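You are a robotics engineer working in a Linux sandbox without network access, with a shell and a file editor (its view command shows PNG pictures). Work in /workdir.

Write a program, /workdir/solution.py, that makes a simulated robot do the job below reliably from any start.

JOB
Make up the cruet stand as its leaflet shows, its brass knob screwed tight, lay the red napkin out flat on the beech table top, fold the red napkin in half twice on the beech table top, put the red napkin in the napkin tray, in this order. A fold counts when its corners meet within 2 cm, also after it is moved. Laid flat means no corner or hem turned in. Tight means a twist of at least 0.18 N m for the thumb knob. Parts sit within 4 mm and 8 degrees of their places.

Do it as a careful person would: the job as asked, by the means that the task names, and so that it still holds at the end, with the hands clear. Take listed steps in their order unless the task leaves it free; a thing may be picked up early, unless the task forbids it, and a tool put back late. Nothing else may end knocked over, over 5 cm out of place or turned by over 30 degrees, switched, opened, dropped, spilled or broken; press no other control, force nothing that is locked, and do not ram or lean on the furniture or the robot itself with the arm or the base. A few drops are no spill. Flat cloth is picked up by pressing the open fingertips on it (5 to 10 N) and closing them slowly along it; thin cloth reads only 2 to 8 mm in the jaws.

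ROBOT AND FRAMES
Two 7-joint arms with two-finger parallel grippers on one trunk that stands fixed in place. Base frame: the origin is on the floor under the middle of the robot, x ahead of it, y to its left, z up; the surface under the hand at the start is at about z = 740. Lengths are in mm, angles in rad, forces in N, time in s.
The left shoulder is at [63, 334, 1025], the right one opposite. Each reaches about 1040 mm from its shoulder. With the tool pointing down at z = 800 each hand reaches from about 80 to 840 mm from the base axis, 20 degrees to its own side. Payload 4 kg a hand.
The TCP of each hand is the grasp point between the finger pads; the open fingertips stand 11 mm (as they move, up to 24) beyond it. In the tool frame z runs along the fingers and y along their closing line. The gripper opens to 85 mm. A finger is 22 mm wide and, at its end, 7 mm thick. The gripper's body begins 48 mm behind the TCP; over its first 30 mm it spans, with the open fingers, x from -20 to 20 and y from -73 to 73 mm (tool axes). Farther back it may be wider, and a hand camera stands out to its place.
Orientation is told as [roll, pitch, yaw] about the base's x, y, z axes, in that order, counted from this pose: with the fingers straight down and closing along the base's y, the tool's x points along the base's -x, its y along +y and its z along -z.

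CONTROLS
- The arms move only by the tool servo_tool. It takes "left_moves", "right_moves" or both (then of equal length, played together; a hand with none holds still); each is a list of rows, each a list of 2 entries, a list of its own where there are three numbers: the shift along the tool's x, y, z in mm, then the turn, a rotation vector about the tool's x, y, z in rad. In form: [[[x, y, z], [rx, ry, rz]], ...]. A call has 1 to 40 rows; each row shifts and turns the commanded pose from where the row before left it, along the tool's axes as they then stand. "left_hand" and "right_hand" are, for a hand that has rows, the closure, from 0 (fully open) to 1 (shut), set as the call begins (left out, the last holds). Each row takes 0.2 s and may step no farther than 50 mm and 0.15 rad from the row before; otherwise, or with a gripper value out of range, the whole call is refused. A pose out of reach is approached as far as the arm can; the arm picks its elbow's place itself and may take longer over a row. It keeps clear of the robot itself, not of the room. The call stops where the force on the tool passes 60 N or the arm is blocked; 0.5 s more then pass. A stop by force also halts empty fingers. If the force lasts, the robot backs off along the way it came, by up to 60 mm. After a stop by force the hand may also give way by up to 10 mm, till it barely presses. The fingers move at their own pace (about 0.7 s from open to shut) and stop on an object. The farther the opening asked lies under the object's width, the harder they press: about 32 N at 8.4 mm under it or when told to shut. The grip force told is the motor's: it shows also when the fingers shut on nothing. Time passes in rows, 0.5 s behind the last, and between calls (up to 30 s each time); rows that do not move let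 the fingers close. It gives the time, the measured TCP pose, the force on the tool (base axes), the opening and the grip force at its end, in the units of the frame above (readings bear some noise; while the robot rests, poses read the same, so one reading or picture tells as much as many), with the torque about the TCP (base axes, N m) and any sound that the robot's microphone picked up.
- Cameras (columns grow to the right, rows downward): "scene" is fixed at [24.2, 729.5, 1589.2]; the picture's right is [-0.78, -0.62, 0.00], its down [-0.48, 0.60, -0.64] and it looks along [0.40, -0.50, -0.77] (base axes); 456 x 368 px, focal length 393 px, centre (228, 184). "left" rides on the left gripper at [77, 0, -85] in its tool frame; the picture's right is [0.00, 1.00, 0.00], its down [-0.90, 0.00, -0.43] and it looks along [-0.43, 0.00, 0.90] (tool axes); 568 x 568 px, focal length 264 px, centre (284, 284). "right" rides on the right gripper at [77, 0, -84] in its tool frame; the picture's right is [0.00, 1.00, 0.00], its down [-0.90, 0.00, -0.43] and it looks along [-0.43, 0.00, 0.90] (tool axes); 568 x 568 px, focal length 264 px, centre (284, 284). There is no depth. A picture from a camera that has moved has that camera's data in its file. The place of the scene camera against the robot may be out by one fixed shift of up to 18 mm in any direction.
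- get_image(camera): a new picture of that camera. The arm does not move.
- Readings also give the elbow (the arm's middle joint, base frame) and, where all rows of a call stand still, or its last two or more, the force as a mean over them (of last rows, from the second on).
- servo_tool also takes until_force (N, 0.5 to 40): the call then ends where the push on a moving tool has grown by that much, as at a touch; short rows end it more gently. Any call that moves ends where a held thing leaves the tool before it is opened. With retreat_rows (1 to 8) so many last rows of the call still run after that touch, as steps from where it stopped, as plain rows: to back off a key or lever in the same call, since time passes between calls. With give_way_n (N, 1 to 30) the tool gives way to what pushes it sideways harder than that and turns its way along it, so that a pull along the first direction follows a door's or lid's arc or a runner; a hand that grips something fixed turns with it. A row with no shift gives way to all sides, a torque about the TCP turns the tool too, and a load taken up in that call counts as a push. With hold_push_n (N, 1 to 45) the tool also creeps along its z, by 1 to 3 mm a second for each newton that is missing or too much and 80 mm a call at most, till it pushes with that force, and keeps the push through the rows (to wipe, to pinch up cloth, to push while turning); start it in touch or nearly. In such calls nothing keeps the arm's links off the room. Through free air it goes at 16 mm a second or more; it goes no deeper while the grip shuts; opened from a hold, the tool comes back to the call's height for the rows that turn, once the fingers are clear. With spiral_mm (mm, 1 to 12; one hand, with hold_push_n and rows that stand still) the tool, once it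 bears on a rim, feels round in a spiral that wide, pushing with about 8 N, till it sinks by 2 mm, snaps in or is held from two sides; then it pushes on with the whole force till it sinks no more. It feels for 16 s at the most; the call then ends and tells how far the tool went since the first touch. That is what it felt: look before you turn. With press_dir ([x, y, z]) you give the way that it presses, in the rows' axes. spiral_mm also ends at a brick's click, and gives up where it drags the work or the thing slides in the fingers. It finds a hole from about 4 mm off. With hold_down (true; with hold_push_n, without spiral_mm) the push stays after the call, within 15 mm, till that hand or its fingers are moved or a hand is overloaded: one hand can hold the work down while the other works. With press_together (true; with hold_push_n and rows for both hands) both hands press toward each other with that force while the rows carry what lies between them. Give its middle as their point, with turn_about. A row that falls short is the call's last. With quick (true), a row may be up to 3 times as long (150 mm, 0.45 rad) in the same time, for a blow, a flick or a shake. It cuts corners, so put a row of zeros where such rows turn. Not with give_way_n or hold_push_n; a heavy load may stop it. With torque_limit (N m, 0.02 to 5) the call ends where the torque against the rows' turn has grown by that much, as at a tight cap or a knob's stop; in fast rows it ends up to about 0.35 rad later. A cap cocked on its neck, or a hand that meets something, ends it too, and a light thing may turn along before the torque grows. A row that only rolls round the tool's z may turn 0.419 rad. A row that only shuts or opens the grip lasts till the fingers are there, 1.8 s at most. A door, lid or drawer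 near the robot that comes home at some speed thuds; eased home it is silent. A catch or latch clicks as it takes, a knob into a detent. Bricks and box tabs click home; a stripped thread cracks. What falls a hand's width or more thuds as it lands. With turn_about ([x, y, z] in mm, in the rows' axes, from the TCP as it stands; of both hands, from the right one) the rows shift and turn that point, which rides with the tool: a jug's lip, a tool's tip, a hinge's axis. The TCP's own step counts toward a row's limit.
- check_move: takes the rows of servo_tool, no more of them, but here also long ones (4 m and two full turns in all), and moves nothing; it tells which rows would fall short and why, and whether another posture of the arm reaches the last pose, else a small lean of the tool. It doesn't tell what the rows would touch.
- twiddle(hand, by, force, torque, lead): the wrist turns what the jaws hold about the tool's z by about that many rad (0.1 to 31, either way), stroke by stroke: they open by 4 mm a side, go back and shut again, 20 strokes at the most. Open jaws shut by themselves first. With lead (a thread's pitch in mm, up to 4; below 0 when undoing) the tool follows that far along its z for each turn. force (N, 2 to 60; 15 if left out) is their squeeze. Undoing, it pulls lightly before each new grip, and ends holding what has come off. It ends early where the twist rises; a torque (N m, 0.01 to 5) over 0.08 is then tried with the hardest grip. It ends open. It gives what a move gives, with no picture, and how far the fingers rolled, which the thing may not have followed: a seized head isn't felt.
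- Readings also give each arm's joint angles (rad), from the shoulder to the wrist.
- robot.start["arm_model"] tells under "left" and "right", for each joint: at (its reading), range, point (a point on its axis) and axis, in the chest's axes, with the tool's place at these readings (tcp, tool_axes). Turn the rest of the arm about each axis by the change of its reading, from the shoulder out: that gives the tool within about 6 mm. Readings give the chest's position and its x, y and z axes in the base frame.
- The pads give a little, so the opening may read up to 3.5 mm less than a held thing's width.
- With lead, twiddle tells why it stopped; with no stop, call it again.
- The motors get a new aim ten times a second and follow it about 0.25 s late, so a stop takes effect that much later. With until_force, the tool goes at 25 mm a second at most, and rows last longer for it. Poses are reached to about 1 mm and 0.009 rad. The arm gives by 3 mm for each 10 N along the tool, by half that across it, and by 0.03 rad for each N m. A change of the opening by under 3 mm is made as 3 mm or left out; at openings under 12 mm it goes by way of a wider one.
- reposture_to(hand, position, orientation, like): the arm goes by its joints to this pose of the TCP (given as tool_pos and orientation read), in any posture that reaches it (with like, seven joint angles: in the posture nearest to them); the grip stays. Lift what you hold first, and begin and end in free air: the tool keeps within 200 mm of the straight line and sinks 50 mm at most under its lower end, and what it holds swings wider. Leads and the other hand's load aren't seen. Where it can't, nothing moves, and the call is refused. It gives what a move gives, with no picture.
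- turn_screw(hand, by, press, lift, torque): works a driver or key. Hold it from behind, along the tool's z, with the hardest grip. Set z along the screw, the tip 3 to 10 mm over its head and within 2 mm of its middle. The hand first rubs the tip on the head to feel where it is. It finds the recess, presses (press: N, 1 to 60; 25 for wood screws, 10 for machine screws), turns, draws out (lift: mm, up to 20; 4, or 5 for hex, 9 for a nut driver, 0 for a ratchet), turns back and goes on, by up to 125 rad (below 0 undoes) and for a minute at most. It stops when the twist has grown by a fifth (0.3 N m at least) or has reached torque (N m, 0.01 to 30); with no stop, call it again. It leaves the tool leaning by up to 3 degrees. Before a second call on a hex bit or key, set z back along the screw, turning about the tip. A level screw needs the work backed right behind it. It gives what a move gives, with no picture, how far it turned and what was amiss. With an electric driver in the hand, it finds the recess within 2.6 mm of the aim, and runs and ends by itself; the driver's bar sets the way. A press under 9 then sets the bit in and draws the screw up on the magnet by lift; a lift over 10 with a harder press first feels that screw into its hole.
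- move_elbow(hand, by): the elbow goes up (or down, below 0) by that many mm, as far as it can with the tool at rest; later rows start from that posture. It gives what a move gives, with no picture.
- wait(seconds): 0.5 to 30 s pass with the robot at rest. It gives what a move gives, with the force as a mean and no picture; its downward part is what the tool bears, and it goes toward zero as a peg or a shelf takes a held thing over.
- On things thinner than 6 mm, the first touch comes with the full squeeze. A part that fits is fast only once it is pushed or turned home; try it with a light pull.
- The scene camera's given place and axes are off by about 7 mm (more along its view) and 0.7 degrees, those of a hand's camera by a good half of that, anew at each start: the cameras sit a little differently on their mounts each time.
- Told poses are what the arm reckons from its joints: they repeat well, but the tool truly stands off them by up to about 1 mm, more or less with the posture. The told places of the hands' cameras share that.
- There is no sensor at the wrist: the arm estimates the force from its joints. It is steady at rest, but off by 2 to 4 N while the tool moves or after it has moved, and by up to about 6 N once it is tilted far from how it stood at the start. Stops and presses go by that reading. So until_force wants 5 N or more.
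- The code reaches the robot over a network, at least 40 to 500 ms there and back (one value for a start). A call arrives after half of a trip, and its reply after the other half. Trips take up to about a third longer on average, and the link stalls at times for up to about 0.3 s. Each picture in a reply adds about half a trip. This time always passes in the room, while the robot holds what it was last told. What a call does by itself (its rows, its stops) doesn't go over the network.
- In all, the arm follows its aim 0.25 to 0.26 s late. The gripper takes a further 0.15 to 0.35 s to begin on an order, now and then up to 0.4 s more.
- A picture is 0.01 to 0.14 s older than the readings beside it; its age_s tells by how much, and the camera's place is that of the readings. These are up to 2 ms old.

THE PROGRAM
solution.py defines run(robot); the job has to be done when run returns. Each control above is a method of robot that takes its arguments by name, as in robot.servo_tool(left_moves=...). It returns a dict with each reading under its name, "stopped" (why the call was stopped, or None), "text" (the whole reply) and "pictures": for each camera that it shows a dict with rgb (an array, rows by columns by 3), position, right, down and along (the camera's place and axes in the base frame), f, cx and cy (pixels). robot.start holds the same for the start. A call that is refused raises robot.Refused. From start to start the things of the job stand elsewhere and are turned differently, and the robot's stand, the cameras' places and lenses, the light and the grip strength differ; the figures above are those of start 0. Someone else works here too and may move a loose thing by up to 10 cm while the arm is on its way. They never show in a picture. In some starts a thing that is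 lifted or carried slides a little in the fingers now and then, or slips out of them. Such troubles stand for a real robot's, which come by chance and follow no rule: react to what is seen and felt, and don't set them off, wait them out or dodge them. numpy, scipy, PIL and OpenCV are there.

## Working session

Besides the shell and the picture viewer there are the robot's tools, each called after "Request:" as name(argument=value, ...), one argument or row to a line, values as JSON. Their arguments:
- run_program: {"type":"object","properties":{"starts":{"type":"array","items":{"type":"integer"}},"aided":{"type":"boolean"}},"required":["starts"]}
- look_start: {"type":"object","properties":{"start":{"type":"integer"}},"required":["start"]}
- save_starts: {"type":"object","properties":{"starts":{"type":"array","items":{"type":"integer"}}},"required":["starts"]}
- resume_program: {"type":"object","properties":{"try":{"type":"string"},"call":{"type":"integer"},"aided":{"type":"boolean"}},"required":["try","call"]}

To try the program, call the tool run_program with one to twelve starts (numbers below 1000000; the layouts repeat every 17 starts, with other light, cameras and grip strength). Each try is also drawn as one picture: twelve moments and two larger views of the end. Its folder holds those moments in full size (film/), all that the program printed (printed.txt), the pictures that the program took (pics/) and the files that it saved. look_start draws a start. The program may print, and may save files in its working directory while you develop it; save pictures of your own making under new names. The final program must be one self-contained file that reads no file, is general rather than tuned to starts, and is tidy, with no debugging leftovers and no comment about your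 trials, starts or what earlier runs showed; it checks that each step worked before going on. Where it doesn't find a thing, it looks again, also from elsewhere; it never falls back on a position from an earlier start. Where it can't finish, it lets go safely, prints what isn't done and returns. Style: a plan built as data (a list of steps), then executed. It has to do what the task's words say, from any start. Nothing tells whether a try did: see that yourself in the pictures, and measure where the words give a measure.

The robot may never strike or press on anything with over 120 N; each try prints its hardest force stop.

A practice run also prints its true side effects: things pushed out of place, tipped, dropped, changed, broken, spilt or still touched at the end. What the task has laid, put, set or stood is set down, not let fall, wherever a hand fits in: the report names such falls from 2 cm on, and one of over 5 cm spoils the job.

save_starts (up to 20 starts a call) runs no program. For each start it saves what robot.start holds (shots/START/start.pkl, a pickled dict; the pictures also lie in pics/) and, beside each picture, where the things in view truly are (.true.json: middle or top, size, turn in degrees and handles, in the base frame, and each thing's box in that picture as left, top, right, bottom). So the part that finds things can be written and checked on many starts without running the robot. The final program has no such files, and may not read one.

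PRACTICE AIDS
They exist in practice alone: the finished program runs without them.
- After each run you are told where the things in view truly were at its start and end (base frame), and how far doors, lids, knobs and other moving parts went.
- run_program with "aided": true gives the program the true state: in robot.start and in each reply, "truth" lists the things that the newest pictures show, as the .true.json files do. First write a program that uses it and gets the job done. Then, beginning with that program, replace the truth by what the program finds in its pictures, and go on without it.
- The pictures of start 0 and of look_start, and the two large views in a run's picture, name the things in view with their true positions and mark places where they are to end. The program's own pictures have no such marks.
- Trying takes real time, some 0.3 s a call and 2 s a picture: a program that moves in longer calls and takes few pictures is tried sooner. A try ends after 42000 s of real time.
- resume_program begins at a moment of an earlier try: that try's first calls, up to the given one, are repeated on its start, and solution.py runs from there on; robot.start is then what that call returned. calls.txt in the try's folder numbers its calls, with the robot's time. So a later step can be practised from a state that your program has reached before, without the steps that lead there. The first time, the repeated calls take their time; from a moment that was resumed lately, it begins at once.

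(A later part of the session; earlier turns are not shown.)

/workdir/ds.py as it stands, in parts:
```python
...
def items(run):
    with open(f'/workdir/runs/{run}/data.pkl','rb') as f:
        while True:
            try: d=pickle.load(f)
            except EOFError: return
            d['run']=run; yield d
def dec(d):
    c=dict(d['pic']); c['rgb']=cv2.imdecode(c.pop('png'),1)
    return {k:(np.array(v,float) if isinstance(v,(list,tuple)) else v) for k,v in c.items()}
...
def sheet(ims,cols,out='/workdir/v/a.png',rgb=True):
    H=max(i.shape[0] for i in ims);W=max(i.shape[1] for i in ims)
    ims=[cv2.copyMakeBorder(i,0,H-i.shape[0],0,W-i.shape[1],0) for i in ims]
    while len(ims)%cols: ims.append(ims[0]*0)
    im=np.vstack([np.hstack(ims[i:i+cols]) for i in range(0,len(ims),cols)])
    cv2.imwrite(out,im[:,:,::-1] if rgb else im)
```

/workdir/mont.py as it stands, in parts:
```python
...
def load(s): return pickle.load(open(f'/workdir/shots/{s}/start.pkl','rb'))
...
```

```bash
cd /workdir && cat src/c_things.py
```

```text
# ---------------------------------------------------------------- the stand and its parts

STAND_HALF, STAND_TOP, ROD_TOP = 68.0, TABLE + 26, TABLE + 126
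WELL_RING, WELL_RADIUS, WELL_FLOOR = 55.0, 19.0, TABLE + 12
BOARD_TOP = TABLE + 12


class Stand:
    """The cruet stand: its middle, the heading of its first well, and which tint each well has."""

    def __init__(self, middle, angle, tints=()):
        self.middle, self.angle, self.tints = at(middle, STAND_TOP), angle, tuple(tints)

    def well(self, index):
        return self.middle + WELL_RING * heading(self.angle + index * np.pi / 2)

    def seat(self, tint):
        return at(self.well(self.tints.index(tint)), WELL_FLOOR)

    def outside_by(self, points):
        """How far points lie beyond the stand's square outline."""
        local = (points - self.middle) @ turn(UP * (self.angle - np.pi / 4))
        return np.abs(local[..., :2]).max(-1) - STAND_HALF

    def rims(self, view, mount=None):
        points = np.vstack([self.well(index) + WELL_RADIUS * ring(28) for index in range(4)])
        return view.contour(points, np.cross(UP, np.tile(ring(28), (4, 1))), mount)

    def cloud(self):
        top = mesh(*[np.linspace(-STAND_HALF, STAND_HALF, 18)] * 2, 0).reshape(-1, 3)
        rod = np.outer(np.arange(0, ROD_TOP - STAND_TOP + 1, 5), UP)
        return self.middle + np.vstack([top @ turn(UP * (self.angle - np.pi / 4)).T, rod])


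def fit_stand(views, stand, reaches=(5, 3, 2)):
    """The stand's pose from the rims of its wells, and how many rim points agree."""
    pose, fitting = fit_edges(lambda x: [Stand(x, x[2]).rims(view) for view in views],
                              [*stand.middle[:2], stand.angle], np.array([20, 20, 0.3]), reaches)
    return Stand(pose, pose[2], stand.tints), fitting


def find_stand(views, last=None):
    """Search the pictures for the grey square with four wells."""
    xs, ys = np.arange(250, 1000, 3.0), np.arange(-300, 800, 3.0)
    plane = mesh(xs, ys, STAND_TOP)
    grey = mean_tint(views, "grey", plane).astype(np.float32)
    ground = np.maximum(mean_tint(views, "beech", plane), mean_tint(views, "blue", plane)).astype(np.float32)
    patch, tries = mesh(*[np.arange(-120, 121, 3.0)] * 2, STAND_TOP), []
    for angle in np.radians(np.arange(0, 90, 5)):
        model = Stand([0, 0], angle)
        beyond = model.outside_by(patch)
        to_well = np.min([np.linalg.norm(patch - model.well(index), axis=2) for index in range(4)], 0)
        face, border = (beyond < 0) & (to_well > WELL_RADIUS), (beyond > 0) & (beyond < 18)
        score = cv2.filter2D(grey, -1, face / face.sum(), borderType=cv2.BORDER_CONSTANT)
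        score += cv2.filter2D(ground, -1, 0.7 * border / border.sum(), borderType=cv2.BORDER_CONSTANT)
        i, j = np.unravel_index(score.argmax(), score.shape)
        tries.append((score[i, j], (xs[i], ys[j]), angle))
    score, middle, angle = max(tries)
    stand, fitting = fit_stand(views, Stand(middle, angle))
    if score < 0.3 or fitting < 15:
        raise Failed("the cruet stand was not found")
    if last is not None:
        return Stand(stand.middle, last.angle + wrap(4 * (stand.angle - last.angle)) / 4, last.tints)
    return stand


def read_wells(views, stand):
    """Tell from the wells' floors which bottle belongs where."""
    floors = [at(stand.well(index), WELL_FLOOR) + np.vstack([4 * ring(6), 9 * ring(12)]) for index in range(4)]
    shows = {tint: [mean_tint(views, tint, floor).mean() for floor in floors] for tint in BOTTLES.values()}
    order = max(itertools.permutations(shows), key=lambda tints: sum(shows[t][i] for i, t in enumerate(tints)))
    if sum(shows[tint][index] > 0 for index, tint in enumerate(order)) < 3:
        raise Failed("the colours of the wells cannot be made out")
    return Stand(stand.middle, stand.angle, order)


def refine_mount(eye, stand, open_views, stand_views):
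    """Fit the camera's mount to its fingertips and to the stand seen from several sides at once."""
    fingers = finger_contour(open_views)
    best, _ = fit_edges(lambda x: [fingers(x[3:])] + [Stand(x, x[2]).rims(view, x[3:]) for view in stand_views],
                        np.r_[stand.middle[:2], stand.angle, eye.mount], np.r_[20, 20, 0.3, MOUNT_SPREAD], (4, 3, 2))
    eye.mount = best[3:]
    return Stand(best, best[2], stand.tints)


class Shape:
    """A turned part, from a profile of (height, radius, tint of the surface that follows)."""

    def __init__(self, name, profile, grip_height, either_way=False):
        self.name, self.grip_height, self.either_way = name, grip_height, either_way
        self.profile = np.array([corner[:2] for corner in profile], float)
        self.height, self.radius = self.profile.max(0)
        self.profile[:, 0] -= self.height / 2
        self.tint = profile[2][2]
        self.skins = {fine: self.skin([corner[2] for corner in profile], self.radius / (8 if fine else 3))
                      for fine in (False, True)}

    def skin(self, tints, spacing):
        """Points all over the surface: their places about the middle, normals, areas and tints."""
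        patches = []
        for first, second, tint in zip(self.profile, self.profile[1:], tints):
            length, (rise, flare) = np.linalg.norm(second - first), unit(second - first)
            count = int(np.ceil(length / spacing))
            for index in range(count):
                height, radius = first + (second - first) * (index + 0.5) / count
                around = ring(max(4, int(2 * np.pi * radius / spacing))) @ turn(UP * 2.4 * index)
                area = 2 * np.pi * radius * length / count / len(around)
                patches += [(radius * way + height * UP, rise * way - flare * UP, area, tint) for way in around]
        return [np.array(column) for column in zip(*patches)]

    def half_height(self, tilt):
        """Height of the middle over the ground that the part rests on."""
        tilt = np.asarray(tilt)[..., None]
        return (self.profile[:, 1] * np.abs(np.sin(tilt)) - self.profile[:, 0] * np.cos(tilt)).max(-1)

    def agreement(self, views, middles, swings, fine=False):
        """How well the pictures show the part in each pose: its tints inside its outline, and not around it."""
        places, normals, areas, tints = self.skins[fine]
        axes = turn(swings).transpose(0, 2, 1)
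        points, normals = middles[:, None] + places @ axes, normals @ axes
        total, seen = np.zeros(len(middles)), np.zeros(len(middles))
        for view in views:
            rays = view.camera()[0] - points
            facing = (rays * normals).sum(2) / np.linalg.norm(rays, axis=2)
            pixels, weight = view.project(points), np.maximum(facing, 0) * areas
            shown = np.zeros_like(facing)
            for tint in set(tints) - {"mirror"}:
                shown[:, tints == tint] = pick(view.tint(tint), pixels[:, tints == tint])
            rim = np.maximum(0.35 - np.abs(facing), 0) * areas * (tints == self.tint)
            spill = np.maximum(view.tint_at(self.tint, points + 0.4 * self.radius * normals), 0)
            total += (shown * weight).sum(1) / weight.sum(1) - 0.6 * (spill * rim).sum(1) / (rim.sum(1) + 1e-6)
            seen += (pick(view.clear(), pixels) * weight).sum(1) / weight.sum(1)
        return total / np.maximum(seen, 0.8)


def bottle(name, tint, spout):
    top = [(76, 9, "steel"), (76, 2.5, "steel"), (88, 2, "steel"), (88, 0, "")] if spout else [
        (76, 9, "steel"), (76, 0, "")]
    return Shape(name, [(0, 0, tint), (0, 18, tint), (52, 18, tint), (60, 13.5, "mirror"), (70, 13.5, "steel")] + top,
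                 grip_height=42)


POST = Shape("handle post", [(0, 0, "hole"), (0, 4.6, "brown"), (0, 10, "brown"), (88, 10, "brown"),
                             (88, 4.6, "hole"), (88, 0, "")], grip_height=58, either_way=True)
KNOB = Shape("thumb knob", [(0, 0, "hole"), (0, 4.2, "yellow"), (0, 14, "yellow"), (18, 14, "yellow"),
                            (22, 11, "yellow"), (22, 0, "")], grip_height=11)
BOTTLES = {shape: shape.tint for shape in (
    bottle("rice vinegar cruet", "green", True), bottle("sesame oil cruet", "yellow", True),
    bottle("pepper shaker", "black", False), bottle("salt shaker", "white", False))}
SHAPES = (*BOTTLES, POST, KNOB)


class Part:
    """A part where it was seen: its middle and the swing that takes the vertical into its axis."""

    def __init__(self, shape, middle, swing=(0, 0, 0), score=1.0):
        self.shape, self.score = shape, score
        self.middle, self.swing = np.array(middle, float), np.array(swing, float)
        self.axis = turn(self.swing) @ UP
        if shape.either_way and self.axis[2] < 0:
            self.axis = -self.axis
        self.tilt = float(np.arccos(np.clip(self.axis[2], -1, 1)))
        self.foot = self.middle - self.axis * shape.height / 2

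    def cloud(self):
        return self.middle + self.shape.skins[False][0] @ turn(self.swing).T


def climb(score, start, steps, rounds):
    """Pattern search for the best parameters; score takes many rows of them at once."""
    best, steps = np.array(start, float), np.array(steps, float)
    single = np.vstack([np.eye(len(best)), -np.eye(len(best))])
    pairs = [a + b for a, b in itertools.combinations(single, 2) if np.any(a + b)]
    ways = np.vstack([np.zeros(len(best)), single, *pairs])
    for _ in range(rounds):
        for _ in range(6):
            scores = score(best + ways * steps)
            best = best + ways[scores.argmax()] * steps
            if scores.argmax() == 0:
                break
        steps /= 2
    return best, float(scores.max())


def resting(shape, poses, ground, tilt):
    """Middles and swings for rows of (x, y, heading), on level ground with the axis at this tilt."""
    middles = np.c_[poses[:, :2], np.full(len(poses), ground + shape.half_height(tilt))]
    angles = poses[:, -1] if 0 < tilt < np.pi else np.zeros(len(poses))
    return middles, tilt * np.c_[-np.sin(angles), np.cos(angles), 0 * angles]


def fit_resting(views, shape, near, ground, tilt, reach=16.0, fine=False):
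    """The best pose of a part that stands or lies on level ground near a place."""
    lying = 0 < tilt < np.pi
    offsets = np.linspace(-reach, reach, 5)
    poses = np.array(list(itertools.product(near[0] + offsets, near[1] + offsets,
                                            np.arange(12) * np.pi / 6 if lying else [0])))
    start = poses[shape.agreement(views, *resting(shape, poses, ground, tilt)).argmax()]
    count = 3 if lying else 2
    best, score = climb(lambda rows: shape.agreement(views, *resting(shape, rows, ground, tilt), fine),
                        start[:count], [reach / 4, reach / 4, 0.25][:count], 5 if fine else 3)
    middles, swings = resting(shape, best[None], ground, tilt)
    return Part(shape, middles[0], swings[0], score)


def fit_freely(views, part):
    """The best pose near a given one, with height and tilt left open."""
    frame = turn(part.swing)

    def poses(rows):
        return rows[:, :3], rotvec_of(frame @ turn(np.c_[rows[:, 3:], np.zeros(len(rows))]))

    best, score = climb(lambda rows: part.shape.agreement(views, *poses(rows), fine=True),
                        np.r_[part.middle, 0, 0], [3, 3, 3, 0.24, 0.24], 4)
    middles, swings = poses(best[None])
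    return Part(part.shape, middles[0], swings[0], score)


def find_part(views, shape, allowed, grounds):
    """Search the pictures for a part, standing or lying on one of these ground levels; None if it isn't there."""
    xs, ys = np.arange(200, 1000, 4.0), np.arange(-450, 900, 4.0)
    found = []
    for ground in grounds:
        for level in {ground + min(shape.radius, shape.height / 2), ground + shape.height / 2}:
            plane = mesh(xs, ys, level)
            shown = mean_tint(views, shape.tint, plane)
            spots = ndimage.gaussian_filter(shown, shape.radius / 8) - ndimage.uniform_filter(np.maximum(shown, 0), 25)
            peaks = (spots == ndimage.maximum_filter(spots, 11)) & allowed(plane, ground) & (spots > -0.5)
            found += [(spots[i, j], xs[i], ys[j], ground) for i, j in zip(*np.nonzero(peaks))]
    tried, fits = [], []
    for _, x, y, ground in sorted(found, reverse=True):
        if len(tried) < 6 and all(apart((x, y), other) > 16 or ground != other[2] for other in tried):
            tried.append((x, y, ground))
            fits += [(fit_resting(views, shape, (x, y), ground, tilt), ground) for tilt in (0.0, np.pi / 2)]
    fits = [part for part, ground in fits if part.score > 0.15 and allowed(part.middle, ground)]
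    return max(fits, key=lambda part: part.score, default=None)


def fit_board(views, post):
    """Points on the top of the peg board, which lies some way round the post on its peg."""
    corners = np.array([[-87.5, -27.5, 0], [27.5, -27.5, 0], [27.5, 27.5, 0], [-87.5, 27.5, 0]])
    sides = list(zip(corners, np.roll(corners, -1, 0)))
    outline = np.vstack([np.linspace(a, b, 16)[1:-1] for a, b in sides])
    outward = np.repeat([np.cross(unit(b - a), UP) for a, b in sides], 14, 0)

    def contrast(angle):
        inner, outer = ((outline + step * outward) @ turn(UP * angle).T + at(post.middle, BOARD_TOP) for step in (-3, 2))
        return sum(np.clip(np.abs(pick(view.light, view.project(inner)) - pick(view.light, view.project(outer))), 0, 0.15)
                   @ view.sees(inner) for view in views)

    angle = max(np.radians(np.arange(0, 360, 1.5)), key=contrast)
    top = mesh(np.linspace(-87.5, 27.5, 24), np.linspace(-27.5, 27.5, 12), 0).reshape(-1, 3)
    peg = np.outer([6, 12, 18], UP)
    return np.vstack([top, peg]) @ turn(UP * angle).T + at(post.middle, BOARD_TOP)


# ---------------------------------------------------------------- the table

class Table:
    """The beech top: its front and left edges, where it is bare, and where the leaflet stands on it."""

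    CELL = 5.0
    XS, YS = np.arange(150, 1150, CELL), np.arange(-750, 900, CELL)

    def __init__(self, views, stand):
        self.plane = mesh(self.XS, self.YS, TABLE)
        beech = np.max([view.tint_at("beech", self.plane) for view in views], 0) > 0.2
        labels, _ = ndimage.label(ndimage.binary_opening(beech, iterations=2))
        self.bare = labels == np.bincount(labels.ravel())[1:].argmax() + 1
        self.front = self.XS[np.argmax(self.bare.sum(1) > 60)]
        self.left = self.YS[::-1][np.argmax(self.bare.sum(0)[::-1] > 30)]
        x, y = self.plane[..., 0], self.plane[..., 1]
        back = ~self.bare & (x > self.front + 380) & (y < self.left - 10) & (y > self.left - 560)
        back &= stand.outside_by(self.plane) > 8
        labels, count = ndimage.label(ndimage.binary_opening(back, np.ones((13, 13))))
        sheet = labels == np.bincount(labels.ravel())[1:].argmax() + 1
        self.leaflet_foot = x[sheet].min()
        across = y[sheet & (x < self.leaflet_foot + 60)]
        self.leaflet_span = across.min(), across.max()

    def leaflet_cloud(self):
        face = mesh(np.arange(0, 100, 3.0), np.arange(self.leaflet_span[0] - 5, self.leaflet_span[1] + 15, 10), 0)
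        face[..., 2] = 2.7 * face[..., 0]
        return face.reshape(-1, 3) + [self.leaflet_foot, 0, TABLE]

    def may_bear(self, points):
        """Where a loose part can rest: on the beech top or the table beside it, but not under the leaflet."""
        x, y = points[..., 0], points[..., 1]
        behind = (x > self.leaflet_foot + 10) & (y > self.leaflet_span[0])
        return (x > self.front - 12) & (x < self.front + 600) & (y < self.left + 200) & (y > self.left - 680) & ~behind
```

```bash
cd /workdir && cat src/z_dev.py exp/common.py exp/c2.py ds.py; cat /tmp/t1.py /tmp/t2.py
```

```text
# ---- development aids
import time as _time, json as _json, pickle as _pickle, os as _os
_call=Body.call
_n=[0]
def log(*a):
    with open('log.txt','a') as f: _print(*a,file=f)
import builtins as _b
_print=_b.print
def _logged(self,control,**a):
    t=_time.time(); r=_call(self,control,**a); _n[0]+=1
    hs=[h for h in HANDS if h+'_moves' in a or a.get('hand')==h]
    if control=='get_image':
        if SAVE_PICS:
            c=dict(r['pictures'][a['camera']]); c['png']=cv2.imencode('.png',c.pop('rgb'))[1]
            with open('data.pkl','ab') as f: _pickle.dump(dict(n=_n[0],cam=a['camera'],pic=c,truth=r.get('truth'),tag=TAG[0],now={k:v for k,v in self.now.items() if k.startswith(('left_','right_'))}),f)
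        n=[t for t in (r.get('truth') or []) if t['name']=='red napkin']
        if DEV_LOG: log(f'#{_n[0]}   pic',a['camera'],*([n[0].get('own_corners'),n[0].get('lies_open')] if n else []))
        return r
    extra={k:str(v)[:150] for k,v in r.items() if not k.startswith(('left_','right_','chest','left joints','right joints','stopped')) and k not in('text','truth','pictures','time_s')}
    if DEV_LOG and 'time_s' in r: log(f"#{_n[0]} {r['time_s']} {control[:5]}",*[f"{h[0].upper()}{len(a.get(h+'_moves',[]))} {np.round(r[h+'_tool_pos'],1).tolist()} {np.round(r[h+'_orientation'],2).tolist()} q{np.round(r[h+'_joint angles'][3:],1).tolist()} F{np.round(r[h+'_wrist_force']).astype(int).tolist()} w{r[h+'_grip_width']} g{r[h+'_grip_force']}" for h in hs],(r['stopped'] or '')[:75],f'[{_time.time()-t:.0f}s]',extra or '')
    return r
DEV_LOG=True
SAVE_PICS=True
TAG=['']
Body.call=_logged
_init=Body.__init__
def _init2(self,robot):
    if 'arm_model' not in robot.start:
        robot.start['arm_model']=_pickle.load(open('/workdir/shots/0/start.pkl','rb'))['arm_model']
    if 'left_tool_pos' not in robot.start: robot.start.update(robot.wait(seconds=0.5))
    _init(self,robot)
Body.__init__=_init2
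def thing(b,name):
    for t in b.now.get('truth') or []:
        if t['name']==name and 'centre' in t: return t
def pic(b,c): return b.call('get_image',camera=c)['pictures'][c]
def tab(b):
    for t in b.robot.start.get('truth') or []:
        if t['name']=='beech table top': return np.array(t['top'])
def corners(b): return np.array(thing(b,'red napkin')['own_corners'])
def lean_for(b,h,p,yaw,lim=0.96):
    d=bearing(np.array(p)-b.arms[h].shoulder)
    for l in np.arange(0,0.9,0.05):
        R=down(yaw,l,d)
        if b.arms[h].stretch(np.array(p,float),R)<lim: break
    return R
def best_yaw(b,h,p,yaws):
    return min(yaws,key=lambda y: abs(wrap(b.foresee(h,[(p,down(y))])[0][6])))
def pinch(b,h,xy,yaw,z=740,op=40):
    yaw=best_yaw(b,h,at(xy,z+80),[yaw,yaw+np.pi])
    R=lean_for(b,h,at(xy,z+80),yaw)
    tipp=at(xy,z)
    b.go(h,tipp-R[:,2]*90,R,opening=op,unwind=True)
    b.go(h,tipp-R[:,2]*35,R)
    b.go(h,tipp-R[:,2]*10,until_force=6)
    b.jaws(h,0,rows=3,hold_push_n=6)
    return yaw
def top_view(b,h,c,z=1030):
    o='left' if h=='right' else 'right'
    p=np.array([min(c[0],560),c[1],z]); b.go(h,p,lean_for(b,h,p,0),opening=85,unwind=True); return pic(b,h)
def park(b,h):
    s=1 if h=='left' else -1
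    b.go(h,[400,s*380,1080],down(0),unwind=True)
def two_lay(b,ctr,yl,yr,S=285,sep=230):
    # hands hold an edge; lay toward +x
    x0=ctr[0]-S/2
    def both(x,z,sep,lean=0,**k):
        return b.move({'left':([x,ctr[1]+sep/2,z],down(yl,lean,0)),'right':([x,ctr[1]-sep/2,z],down(yr,lean,0))},**k)
    both(x0+40,1090,sep-40,step=30)
    both(x0+40,1090,sep+90,step=10,until_force=5)
    s=b.pose('left')[0][1]-b.pose('right')[0][1]; log('sep',s); pic(b,'left')
    s-=8
    both(x0,740+S+30,s,step=25)
    both(x0+S*0.15,740+S*0.85,s,step=20)
    both(x0+S*0.6,740+S*0.4,s,step=20)
    both(x0+S-5,772,s,step=20)
    b.play({h:[b.aim[h]] for h in HANDS},{h:40 for h in HANDS})
    b.move({h:(b.aim[h][0]+[15,0,80],None) for h in HANDS})
def near(b,h,y):
    y0=bearing(-b.aim[h][1][:,0]); return y if abs(wrap(y-y0))<np.pi/2 else y+np.pi
def pinch2(b,pts,yaw,op=40,z=740,F=6):
    Y={h:best_yaw(b,h,at(p,z+80),[yaw,yaw+np.pi]) for h,p in pts.items()}
    R={h:lean_for(b,h,at(p,z+80),Y[h]) for h,p in pts.items()}
    for h,p in pts.items():
        b.go(h,at(p,z)-R[h][:,2]*120,R[h],opening=op,unwind=True)
    for h,p in pts.items():
        b.go(h,at(p,z)-R[h][:,2]*35); b.go(h,at(p,z)-R[h][:,2]*10,until_force=6); b.jaws(h,0,rows=3,hold_push_n=F)
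    return Y
def lay2(b,ctr,Y,S=285):
    x0=ctr[0]-S/2
    def both(x,z,sep,lean=0,**k):
        return b.move({'left':([x,ctr[1]+sep/2,z],down(Y['left'],lean,0)),'right':([x,ctr[1]-sep/2,z],down(Y['right'],lean,0))},**k)
    sep=apart(b.aim['left'][0],b.aim['right'][0])
    b.move({h:(b.aim[h][0]+[0,0,130],None) for h in HANDS},step=25)
    both(x0+40,1070,sep-15,step=30)
    both(x0+40,1070,sep+90,step=10,until_force=5)
    s=b.pose('left')[0][1]-b.pose('right')[0][1]; log('sep',s); pic(b,'left')
    s-=16
    both(x0-40,740+S+35,s,step=25)
    both(x0+S*0.15,740+S*0.8,s,step=20)
    both(x0+S*0.6,740+S*0.3,s,step=20)
    both(x0+S-40,780,s,step=20)
    both(x0+S-15,768,s,step=10)
    b.play({h:[b.aim[h]] for h in HANDS},{h:45 for h in HANDS})
    b.move({h:(b.aim[h][0]+[0,0,80],None) for h in HANDS})
def lay3(b,ctr,Y,S=300,endlean=0.6):
    x0=ctr[0]-S/2
    def both(x,z,sep,lean=0,**k):
        R={h:down(Y[h],lean,np.pi) for h in HANDS}
        return b.move({h:(np.array([x,ctr[1]+s*sep/2,z])-R[h][:,2]*24,R[h]) for h,s in zip(HANDS,(1,-1))},**k)
    sep=apart(b.aim['left'][0],b.aim['right'][0])
    b.move({h:(b.aim[h][0]+[0,0,40],None) for h in HANDS},step=20); pic(b,'left'); pic(b,'right')
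    b.move({h:(b.aim[h][0]+[0,0,100],None) for h in HANDS},step=25)
    both(x0+40,1070,sep-15,step=30)
    both(x0+40,1070,sep+90,step=10,until_force=5)
    s=b.pose('left')[0][1]-b.pose('right')[0][1]; log('sep',s); pic(b,'left')
    s-=12
    both(x0-60,740+S+20,s,step=25)
    both(x0+60,740+S*0.8,s,step=20)
    both(x0+S*0.65,740+S*0.3,s,step=20)
    both(x0+S-50,765,s,endlean,step=20)
    both(x0+S-12,750,s,endlean,step=10)
    b.play({h:[b.aim[h]] for h in HANDS},{h:16 for h in HANDS})
    b.move({h:(b.aim[h][0]+[30,0,25],None) for h in HANDS},step=10)
    b.move({h:(b.aim[h][0]+[-30,0,80],None) for h in HANDS})
def lay4(b,ctr,Y,S=300):
    x0=ctr[0]+S/2
    def both(x,z,sep,lean=0,**k):
        R={h:down(Y[h],lean,0) for h in HANDS}
        return b.move({h:(np.array([x,ctr[1]+s*sep/2,z])-R[h][:,2]*24,R[h]) for h,s in zip(HANDS,(1,-1))},**k)
    sep=apart(b.aim['left'][0],b.aim['right'][0])
    b.move({h:(b.aim[h][0]+[0,0,140],None) for h in HANDS},step=25)
    both(x0-40,1060,sep-15,0.5,step=30)
    both(x0-40,1060,sep+90,0.5,step=10,until_force=5)
    s=b.pose('left')[0][1]-b.pose('right')[0][1]; log('sep',s); pic(b,'left')
    s-=12
    both(x0+40,740+S+10,s,0.6,step=25)
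    both(x0-80,740+S*0.75,s,0.3,step=20)
    both(x0-S*0.7,740+S*0.25,s,step=20)
    both(x0-S+50,758,s,step=20)
    both(x0-S+12,745,s,step=10)
    b.play({h:[b.aim[h]] for h in HANDS},{h:40 for h in HANDS})
    b.move({h:(b.aim[h][0]+[0,0,80],None) for h in HANDS})
def lay5(b,ctr,Y,S=300):
    x0=ctr[0]-S/2
    def both(x,z,sep,lean=0,**k):
        R={h:down(Y[h],lean,0) for h in HANDS}
        return b.move({h:(np.array([x,ctr[1]+s*sep/2,z])-R[h][:,2]*24,R[h]) for h,s in zip(HANDS,(1,-1))},**k)
    sep=apart(b.aim['left'][0],b.aim['right'][0])
    b.move({h:(b.aim[h][0]+[0,0,20],None) for h in HANDS},step=25)
    both(x0+150,980,sep-8,step=30)
    both(x0,1080,sep-8,step=30); pic(b,'scene')
    both(x0,1080,sep+90,step=10,until_force=5)
    s=b.pose('left')[0][1]-b.pose('right')[0][1]; log('sep',s); pic(b,'scene')
    s-=12
    both(x0-90,740+S+15,s,step=25); pic(b,'scene')
    both(x0+40,740+S*0.8,s,step=20); pic(b,'scene')
    both(x0+S*0.6,740+S*0.25,s,step=20); pic(b,'scene')
    both(x0+S-60,755,s,step=20)
    both(x0+S-12,745,s,step=10)
    b.play({h:[b.aim[h]] for h in HANDS},{h:40 for h in HANDS})
    b.move({h:(b.aim[h][0]+[0,0,80],None) for h in HANDS})
def touch(b,h,p,R,op):
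    z=at(p,741.5)-R[:,2]*tip_reach(op)+UP*11*abs(R[2,0])
    b.go(h,z+UP*8,R); 
    for i in range(3):
        if b.go(h,z-UP*10,R,until_force=6) and b.pose(h)[0][2]<z[2]+3: break
def pinch3(b,pts,R,op=46,F=6):
    for h,p in pts.items(): b.go(h,at(p,850),R[h],opening=op,unwind=True)
    for h,p in pts.items():
        touch(b,h,p,R[h],op); b.jaws(h,0,rows=3,hold_push_n=F)
def closeup(b,h,p,z=900,yaw=0):
    b.go(h,at(p,z),lean_for(b,h,at(p,z),yaw),opening=85,unwind=True); pic(b,h)
KN={}
def T(b,name):
    for t in b.now.get('truth') or []:
        if 'centre' in t: KN[t['name']]=t
    return KN.get(name)
def show(b,tag,*names):
    TAG[0]=tag+':'+names[0]; pic(b,'left'); T(b,'')
    for n in names:
        t=thing(b,n); p,R=b.pose('left')
        log('   TRUTH',tag,n,t and (t['centre'],t['yaw'],t['tilt'],'tool',np.round(R.T@(t['centre']-p),1).tolist()))
PARTS=['handle post','thumb knob','salt shaker','pepper shaker','sesame oil cruet','rice vinegar cruet']
def free_yaw(b,name,p,cands):
    others=[np.array(T(b,n)['centre']) for n in PARTS+['cruet stand'] if n!=name and T(b,n)]
    pb=T(b,'peg board')
    if name=='thumb knob':
        c=np.array(pb['centre']); y=np.radians(pb['yaw'])
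        others+=[c+heading(y)*s*10+heading(y+np.pi/2)*t for t in range(-40,41,20) for s in(-1,1)]
    def clear(y):
        return min(min(apart(o,p+heading(y+np.pi/2)*s) for s in (-60,-45,-30,30,45,60)) for o in others)
    return max(cands,key=lambda y:min(clear(y),60)-abs(wrap(y))*2)
def C(b,n): return np.array(T(b,n)['centre'])
def fetch(b,name,zl,z,op):
    h='left'; cands=np.radians(np.arange(-180,180,15))
    for i in range(3):
        p=C(b,name); y=free_yaw(b,name,p,cands)
        b.go(h,at(p,930),down(y),opening=85,unwind=True); b.go(h,at(p,zl)); show(b,'over',name)
        if apart(p,C(b,name))<5: break
        log('MOVED',name,p,C(b,name))
    p=C(b,name)
    b.go(h,at(p,z+45),opening=op); b.settle(h,at(p,z+45),down(y)); b.shift(h,[0,0,-45],step=15,until_force=12); b.settle(h,at(p,z),down(y)); show(b,'round',name)
    b.jaws(h,0); show(b,'shut',name)
    b.shift(h,[0,0,30],step=10); show(b,'lifted',name)
    b.go(h,at(p,960))
def run(robot):
    b=Body(robot); h='left'; T(b,'x')
    b.go(h,[480,200,1090],down(0),unwind=True); show(b,'survey','cruet stand')
    b.go(h,[480,420,1090],down(0),unwind=True); show(b,'survey','cruet stand')
    S=C(b,'cruet stand')
    b.go(h,at(S,930),down(0),unwind=True); show(b,'over','cruet stand')
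    fetch(b,'handle post',900,826,45)
    def over(z,y,name,off=np.zeros(3)):
        for i in range(3):
            S=C(b,'cruet stand'); b.go(h,at(S+off,z),down(y),unwind=True); show(b,'carry',name,'cruet stand')
            if apart(S,C(b,'cruet stand'))<3: break
            log('MOVED stand')
        p=b.pose(h)[0]; d=C(b,name)-p
        return S+off-d, T(b,name)['foot_top_z'][0]-p[2]
    if b.width(h)>10:
        g,foot=over(960,0,'handle post')
        b.go(h,at(g,870-foot)); b.settle(h,at(g,870-foot),down(0)); show(b,'aimed','handle post')
        b.shift(h,[0,0,-14],until_force=5)
        if b.pose(h)[0][2]+foot>860:
            log('SPIRAL'); r=b.play({h:[b.aim[h]]*2},hold_push_n=8,spiral_mm=5); log(b.now['text'][-300:])
        b.go(h,at(b.aim[h][0],760-foot),until_force=10); show(b,'home','handle post')
    b.jaws(h,45); b.go(h,at(b.aim[h][0],930),opening=85); show(b,'done','handle post','cruet stand')
    if T(b,'thumb knob')['tilt']<5:
        fetch(b,'thumb knob',860,766,44)
        if b.width(h)>10:
            g,foot=over(920,0,'thumb knob')
            b.go(h,at(g,870-foot)); b.settle(h,at(g,870-foot),down(0)); show(b,'aimed','thumb knob')
            b.shift(h,[0,0,-14],until_force=5); show(b,'home','thumb knob')
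            r=b.call('twiddle',hand=h,by=6,lead=1.5,torque=0.3); b.aim[h]=b.pose(h)
        b.go(h,at(b.aim[h][0],930),opening=85); show(b,'done','thumb knob')
    else:
        p=C(b,'thumb knob')
        for y in (0,-1.5):
            b.go(h,at(p,900),down(y),unwind=True); b.go(h,at(p,850)); show(b,'over','thumb knob'); b.go(h,at(p,930))
    for name,w in zip(PARTS[2:],[(-1,-1),(1,-1),(-1,1),(1,1)]):
        fetch(b,name,890,800,58)
        if b.width(h)>10:
            sy=np.radians(T(b,'cruet stand')['yaw']); off=38.5*(w[0]*heading(sy)+w[1]*heading(sy+np.pi/2)); y=bearing(-off)
            g,foot=over(960,y,name,off)
            b.go(h,at(g,772-foot)); b.settle(h,at(g,772-foot),down(y)); show(b,'aimed',name)
            b.shift(h,[0,0,-26],until_force=6); show(b,'home',name)
        b.jaws(h,50); b.go(h,at(b.aim[h][0],930)); b.jaws(h,85); show(b,'done',name)
    b.go(h,at(C(b,'cruet stand'),980),down(0),unwind=True); show(b,'end','cruet stand',*PARTS)
import pickle,cv2,numpy as np,glob
def items(run):
    with open(f'/workdir/runs/{run}/data.pkl','rb') as f:
        while True:
            try: d=pickle.load(f)
            except EOFError: return
            d['run']=run; yield d
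def dec(d):
    c=dict(d['pic']); c['rgb']=cv2.imdecode(c.pop('png'),1)
    return {k:(np.array(v,float) if isinstance(v,(list,tuple)) else v) for k,v in c.items()}
def tr(d,name):
    for t in d['truth'] or []:
        if t['name']==name and 'centre' in t: return t
def runs(p): return sorted((r.split('/')[-2] for r in glob.glob(f'/workdir/runs/{p}*/data.pkl')),key=lambda r:(r[:3],int(r.split('start')[1])))
def sheet(ims,cols,out='/workdir/v/a.png',rgb=True):
    H=max(i.shape[0] for i in ims);W=max(i.shape[1] for i in ims)
    ims=[cv2.copyMakeBorder(i,0,H-i.shape[0],0,W-i.shape[1],0) for i in ims]
    while len(ims)%cols: ims.append(ims[0]*0)
    im=np.vstack([np.hstack(ims[i:i+cols]) for i in range(0,len(ims),cols)])
    cv2.imwrite(out,im[:,:,::-1] if rgb else im)
import sys,time; sys.path.insert(0,'/workdir')
for f in('a_core','b_vision','c_things'): exec(open(f'/workdir/src/{f}.py').read())
from ds import *
def mk(d,eye,h='left'):
    n=d['now']; R=Rotation.from_euler('xyz',n[h+'_orientation']).as_matrix()@TOOL_DOWN
    return View(dec(d),eye,(np.array(n[h+'_tool_pos']),R),n[h+'_grip_width'])
def setup(r):
    D=list(items(r)); eye=Eye()
    op=[mk(d,eye) for d in D if d['now']['left_grip_width']>84][:4]
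    calibrate(eye,op); return D,eye,op
if __name__=='__main__':
  res=pickle.load(open('/workdir/cal016.pkl','rb'))
  for r in runs('016'):
    t=time.time(); D,eye,op=setup(r); m0=eye.mount.copy(); st=tr(D[1],'cruet stand')
    s=find_stand(op[:2]); s1,n=fit_stand(op[2:3],s); s1=read_wells(op[:3],s1); s2=refine_mount(eye,s1,op,op[:3])
    print(r,np.round(eye.beech,2),np.round(s.middle-res[r][:3],1)[:2],np.round(s1.middle-res[r][:3],1)[:2],n,np.round(s2.middle-res[r][:3],1)[:2],np.round(np.degrees(wrap(bearing(s2.seat('green')-s2.middle)-res[r][2]-np.pi/4)),1),[x[0] for x in s2.tints],np.round(eye.mount-res[r][6:],1)[:3],np.round(np.degrees(eye.mount-res[r][6:])[3:],2),round(time.time()-t,1))
import sys; sys.path.insert(0,'/tmp')
from t1 import *
def locate_all(views,table,stand):
    parts={}
    for sh in SHAPES:
        def allowed(P,g):
            ok=table.may_bear(P)&(stand.outside_by(P)>0)
            for o in parts.values():
                if o is not None:
                    for t in np.linspace(-.3,.3,3): ok=ok&(np.linalg.norm((P-o.middle-o.axis*t*o.shape.height)[...,:2],axis=-1)>o.shape.radius+6)
            return ok
        parts[sh]=find_part(views,sh,allowed,[TABLE,BOARD_TOP] if sh is POST else [TABLE])
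    return parts
if __name__=='__main__':
  for r in runs('016'):
    t=time.time(); D,eye,op=setup(r); s=find_stand(op[:2]); s=refine_mount(eye,s,op,op[:3]); tb=Table(op[:2],s)
    K={t['name']:t for d in D[:3] for t in d['truth'] if 'centre' in t or 'beech' in t['name']}
    parts=locate_all(op[:2],tb,s); T=K['beech table top']['top']; Lf=K.get('leaflet',{'centre':[0,0]})['centre']
    bd=fit_board(op[:2],parts[POST])
    print(r[4:],tb.front-T[0]+340,tb.left-T[1]-485,'leaf',tb.leaflet_foot-Lf[0]+96,np.array(tb.leaflet_span)-Lf[1],'board',np.round(bd[:-3].mean(0)-K['peg board']['centre'])[:2],*[f"{sh.name[:4]} {np.round(p.middle-K[sh.name]['centre']).astype(int).tolist()} t{p.tilt:.0f} {p.score:.2f}".replace(', ',',') if p else sh.name+' NONE' for sh,p in parts.items()],round(time.time()-t,1))
```

```bash
cd /workdir; ls start0/pics shots/0 shots/0/pics; cat m.py pv.py truth.py | head -120
```

```text
shots/0:
pics
start.pkl

shots/0/pics:
000_left.json
000_left.png
000_left.true.json
000_right.json
000_right.png
000_right.true.json
000_scene.json
000_scene.png
000_scene.true.json

start0/pics:
000_left.json
000_left.png
000_right.json
000_right.png
000_scene.json
000_scene.png
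#!/usr/bin/env python3
# m.py out cols scale [rot] files...
import sys,cv2,numpy as np
out,cols,sc=sys.argv[1],int(sys.argv[2]),float(sys.argv[3]); fs=sys.argv[4:]; rot=False
if fs[0]=='rot': rot=True; fs=fs[1:]
ims=[]
for f in fs:
    crop=None
    if '@' in f: f,c=f.split('@'); crop=[int(x) for x in c.split(',')]
    im=cv2.imread(f)
    if crop: im=im[crop[1]:crop[3],crop[0]:crop[2]]
    if rot: im=im[::-1,::-1].copy()
    im=cv2.resize(im,None,fx=sc,fy=sc,interpolation=cv2.INTER_CUBIC if sc>1 else cv2.INTER_AREA)
    cv2.putText(im,f.split('/')[-1][:-4][:22],(3,14),0,.45,(0,255,255),1)
    ims.append(im)
H=max(i.shape[0] for i in ims);W=max(i.shape[1] for i in ims)
ims=[cv2.copyMakeBorder(i,0,H-i.shape[0],0,W-i.shape[1],0) for i in ims]
while len(ims)%cols: ims.append(ims[0]*0)
cv2.imwrite(out,np.vstack([np.hstack(ims[i:i+cols]) for i in range(0,len(ims),cols)]))
import json,cv2,numpy as np
def loadpic(f):
    f=f[:-4] if f.endswith('.png') else f
    d=json.load(open(f+'.json')); d={k:(np.array(v) if isinstance(v,list) else v) for k,v in d.items()}
    d['rgb']=cv2.imread(f+'.png')[:,:,::-1].copy(); return d
def proj(c,P):
    d=np.asarray(P,float)-c['position']; z=d@c['along']
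    return np.stack([c['cx']+c['f']*(d@c['right'])/z,c['cy']+c['f']*(d@c['down'])/z],-1)
import json
def truth(s):
    seen={}
    for c in ['scene','left','right']:
        for t in json.load(open(f'/workdir/shots/{s}/pics/000_{c}.true.json'))['things']:
            seen[t['name']+('T' if 'top' in t else '')]=t
    return seen
```

View /workdir/start0/pics/000_scene.png

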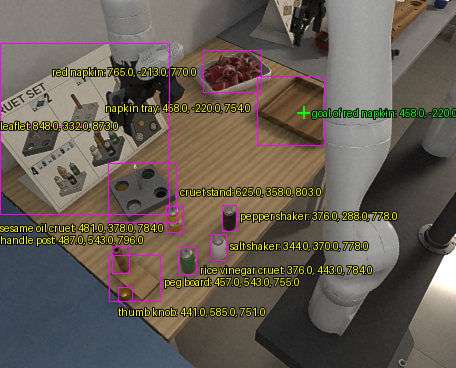

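View /workdir/start0/pics/000_left.png

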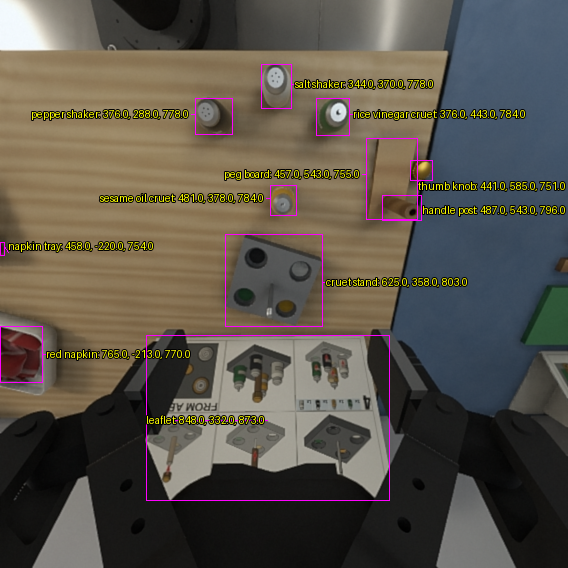

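```bash
cd /workdir && cat > /tmp/v1.py <<'E'
import sys; sys.path.insert(0,'/workdir')
from ds import *
D=list(items('016_start3')); print([d['tag'] for d in D])
want=['over:handle post','round:handle post','carry:handle post','aimed:handle post','over:thumb knob','round:thumb knob','carry:thumb knob','aimed:thumb knob','over:salt shaker','round:salt shaker','carry:salt shaker','aimed:salt shaker','over:pepper shaker','round:pepper shaker','carry:pepper shaker','aimed:pepper shaker']
ims=[dec(next(d for d in D if d['tag']==w))['rgb'][110:460,110:460] for w in want]
sheet(ims,4)
E
python3 /tmp/v1.py; for s in 0 3 7 12 16; do python3 -c "
import pickle;d=pickle.load(open('shots/$s/start.pkl','rb'));print(d['left_tool_pos'],d['right_tool_pos'],d['left_orientation'])"; done
```

```text
['survey:cruet stand', 'survey:cruet stand', 'over:cruet stand', 'over:handle post', 'round:handle post', 'shut:handle post', 'lifted:handle post', 'carry:handle post', 'aimed:handle post', 'home:handle post', 'done:handle post', 'over:thumb knob', 'round:thumb knob', 'shut:thumb knob', 'lifted:thumb knob', 'carry:thumb knob', 'aimed:thumb knob', 'home:thumb knob', 'done:thumb knob', 'over:salt shaker', 'round:salt shaker', 'shut:salt shaker', 'lifted:salt shaker', 'carry:salt shaker', 'aimed:salt shaker', 'home:salt shaker', 'done:salt shaker', 'over:pepper shaker', 'round:pepper shaker', 'shut:pepper shaker', 'lifted:pepper shaker', 'carry:pepper shaker', 'aimed:pepper shaker', 'home:pepper shaker', 'done:pepper shaker', 'over:sesame oil cruet', 'round:sesame oil cruet', 'shut:sesame oil cruet', 'lifted:sesame oil cruet', 'carry:sesame oil cruet', 'aimed:sesame oil cruet', 'home:sesame oil cruet', 'done:sesame oil cruet', 'over:rice vinegar cruet', 'round:rice vinegar cruet', 'shut:rice vinegar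 cruet', 'lifted:rice vinegar cruet', 'carry:rice vinegar cruet', 'aimed:rice vinegar cruet', 'home:rice vinegar cruet', 'done:rice vinegar cruet', 'end:cruet stand']
[502.3, 375.0, 1092.5] [444.6, -117.2, 1064.4] [0.0, -0.002, -0.002]
[504.8, 409.7, 1018.3] [438.5, -137.1, 1089.6] [0.0, 0.0, 0.0]
[485.3, 244.7, 997.7] [513.5, -178.2, 1034.4] [-0.002, -0.002, 0.0]
[435.7, 146.2, 1091.4] [518.0, -162.7, 1000.7] [0.0, 0.0, 0.0]
[516.8, 168.7, 1033.3] [488.8, -237.3, 1007.0] [0.0, 0.0, 0.0]
```

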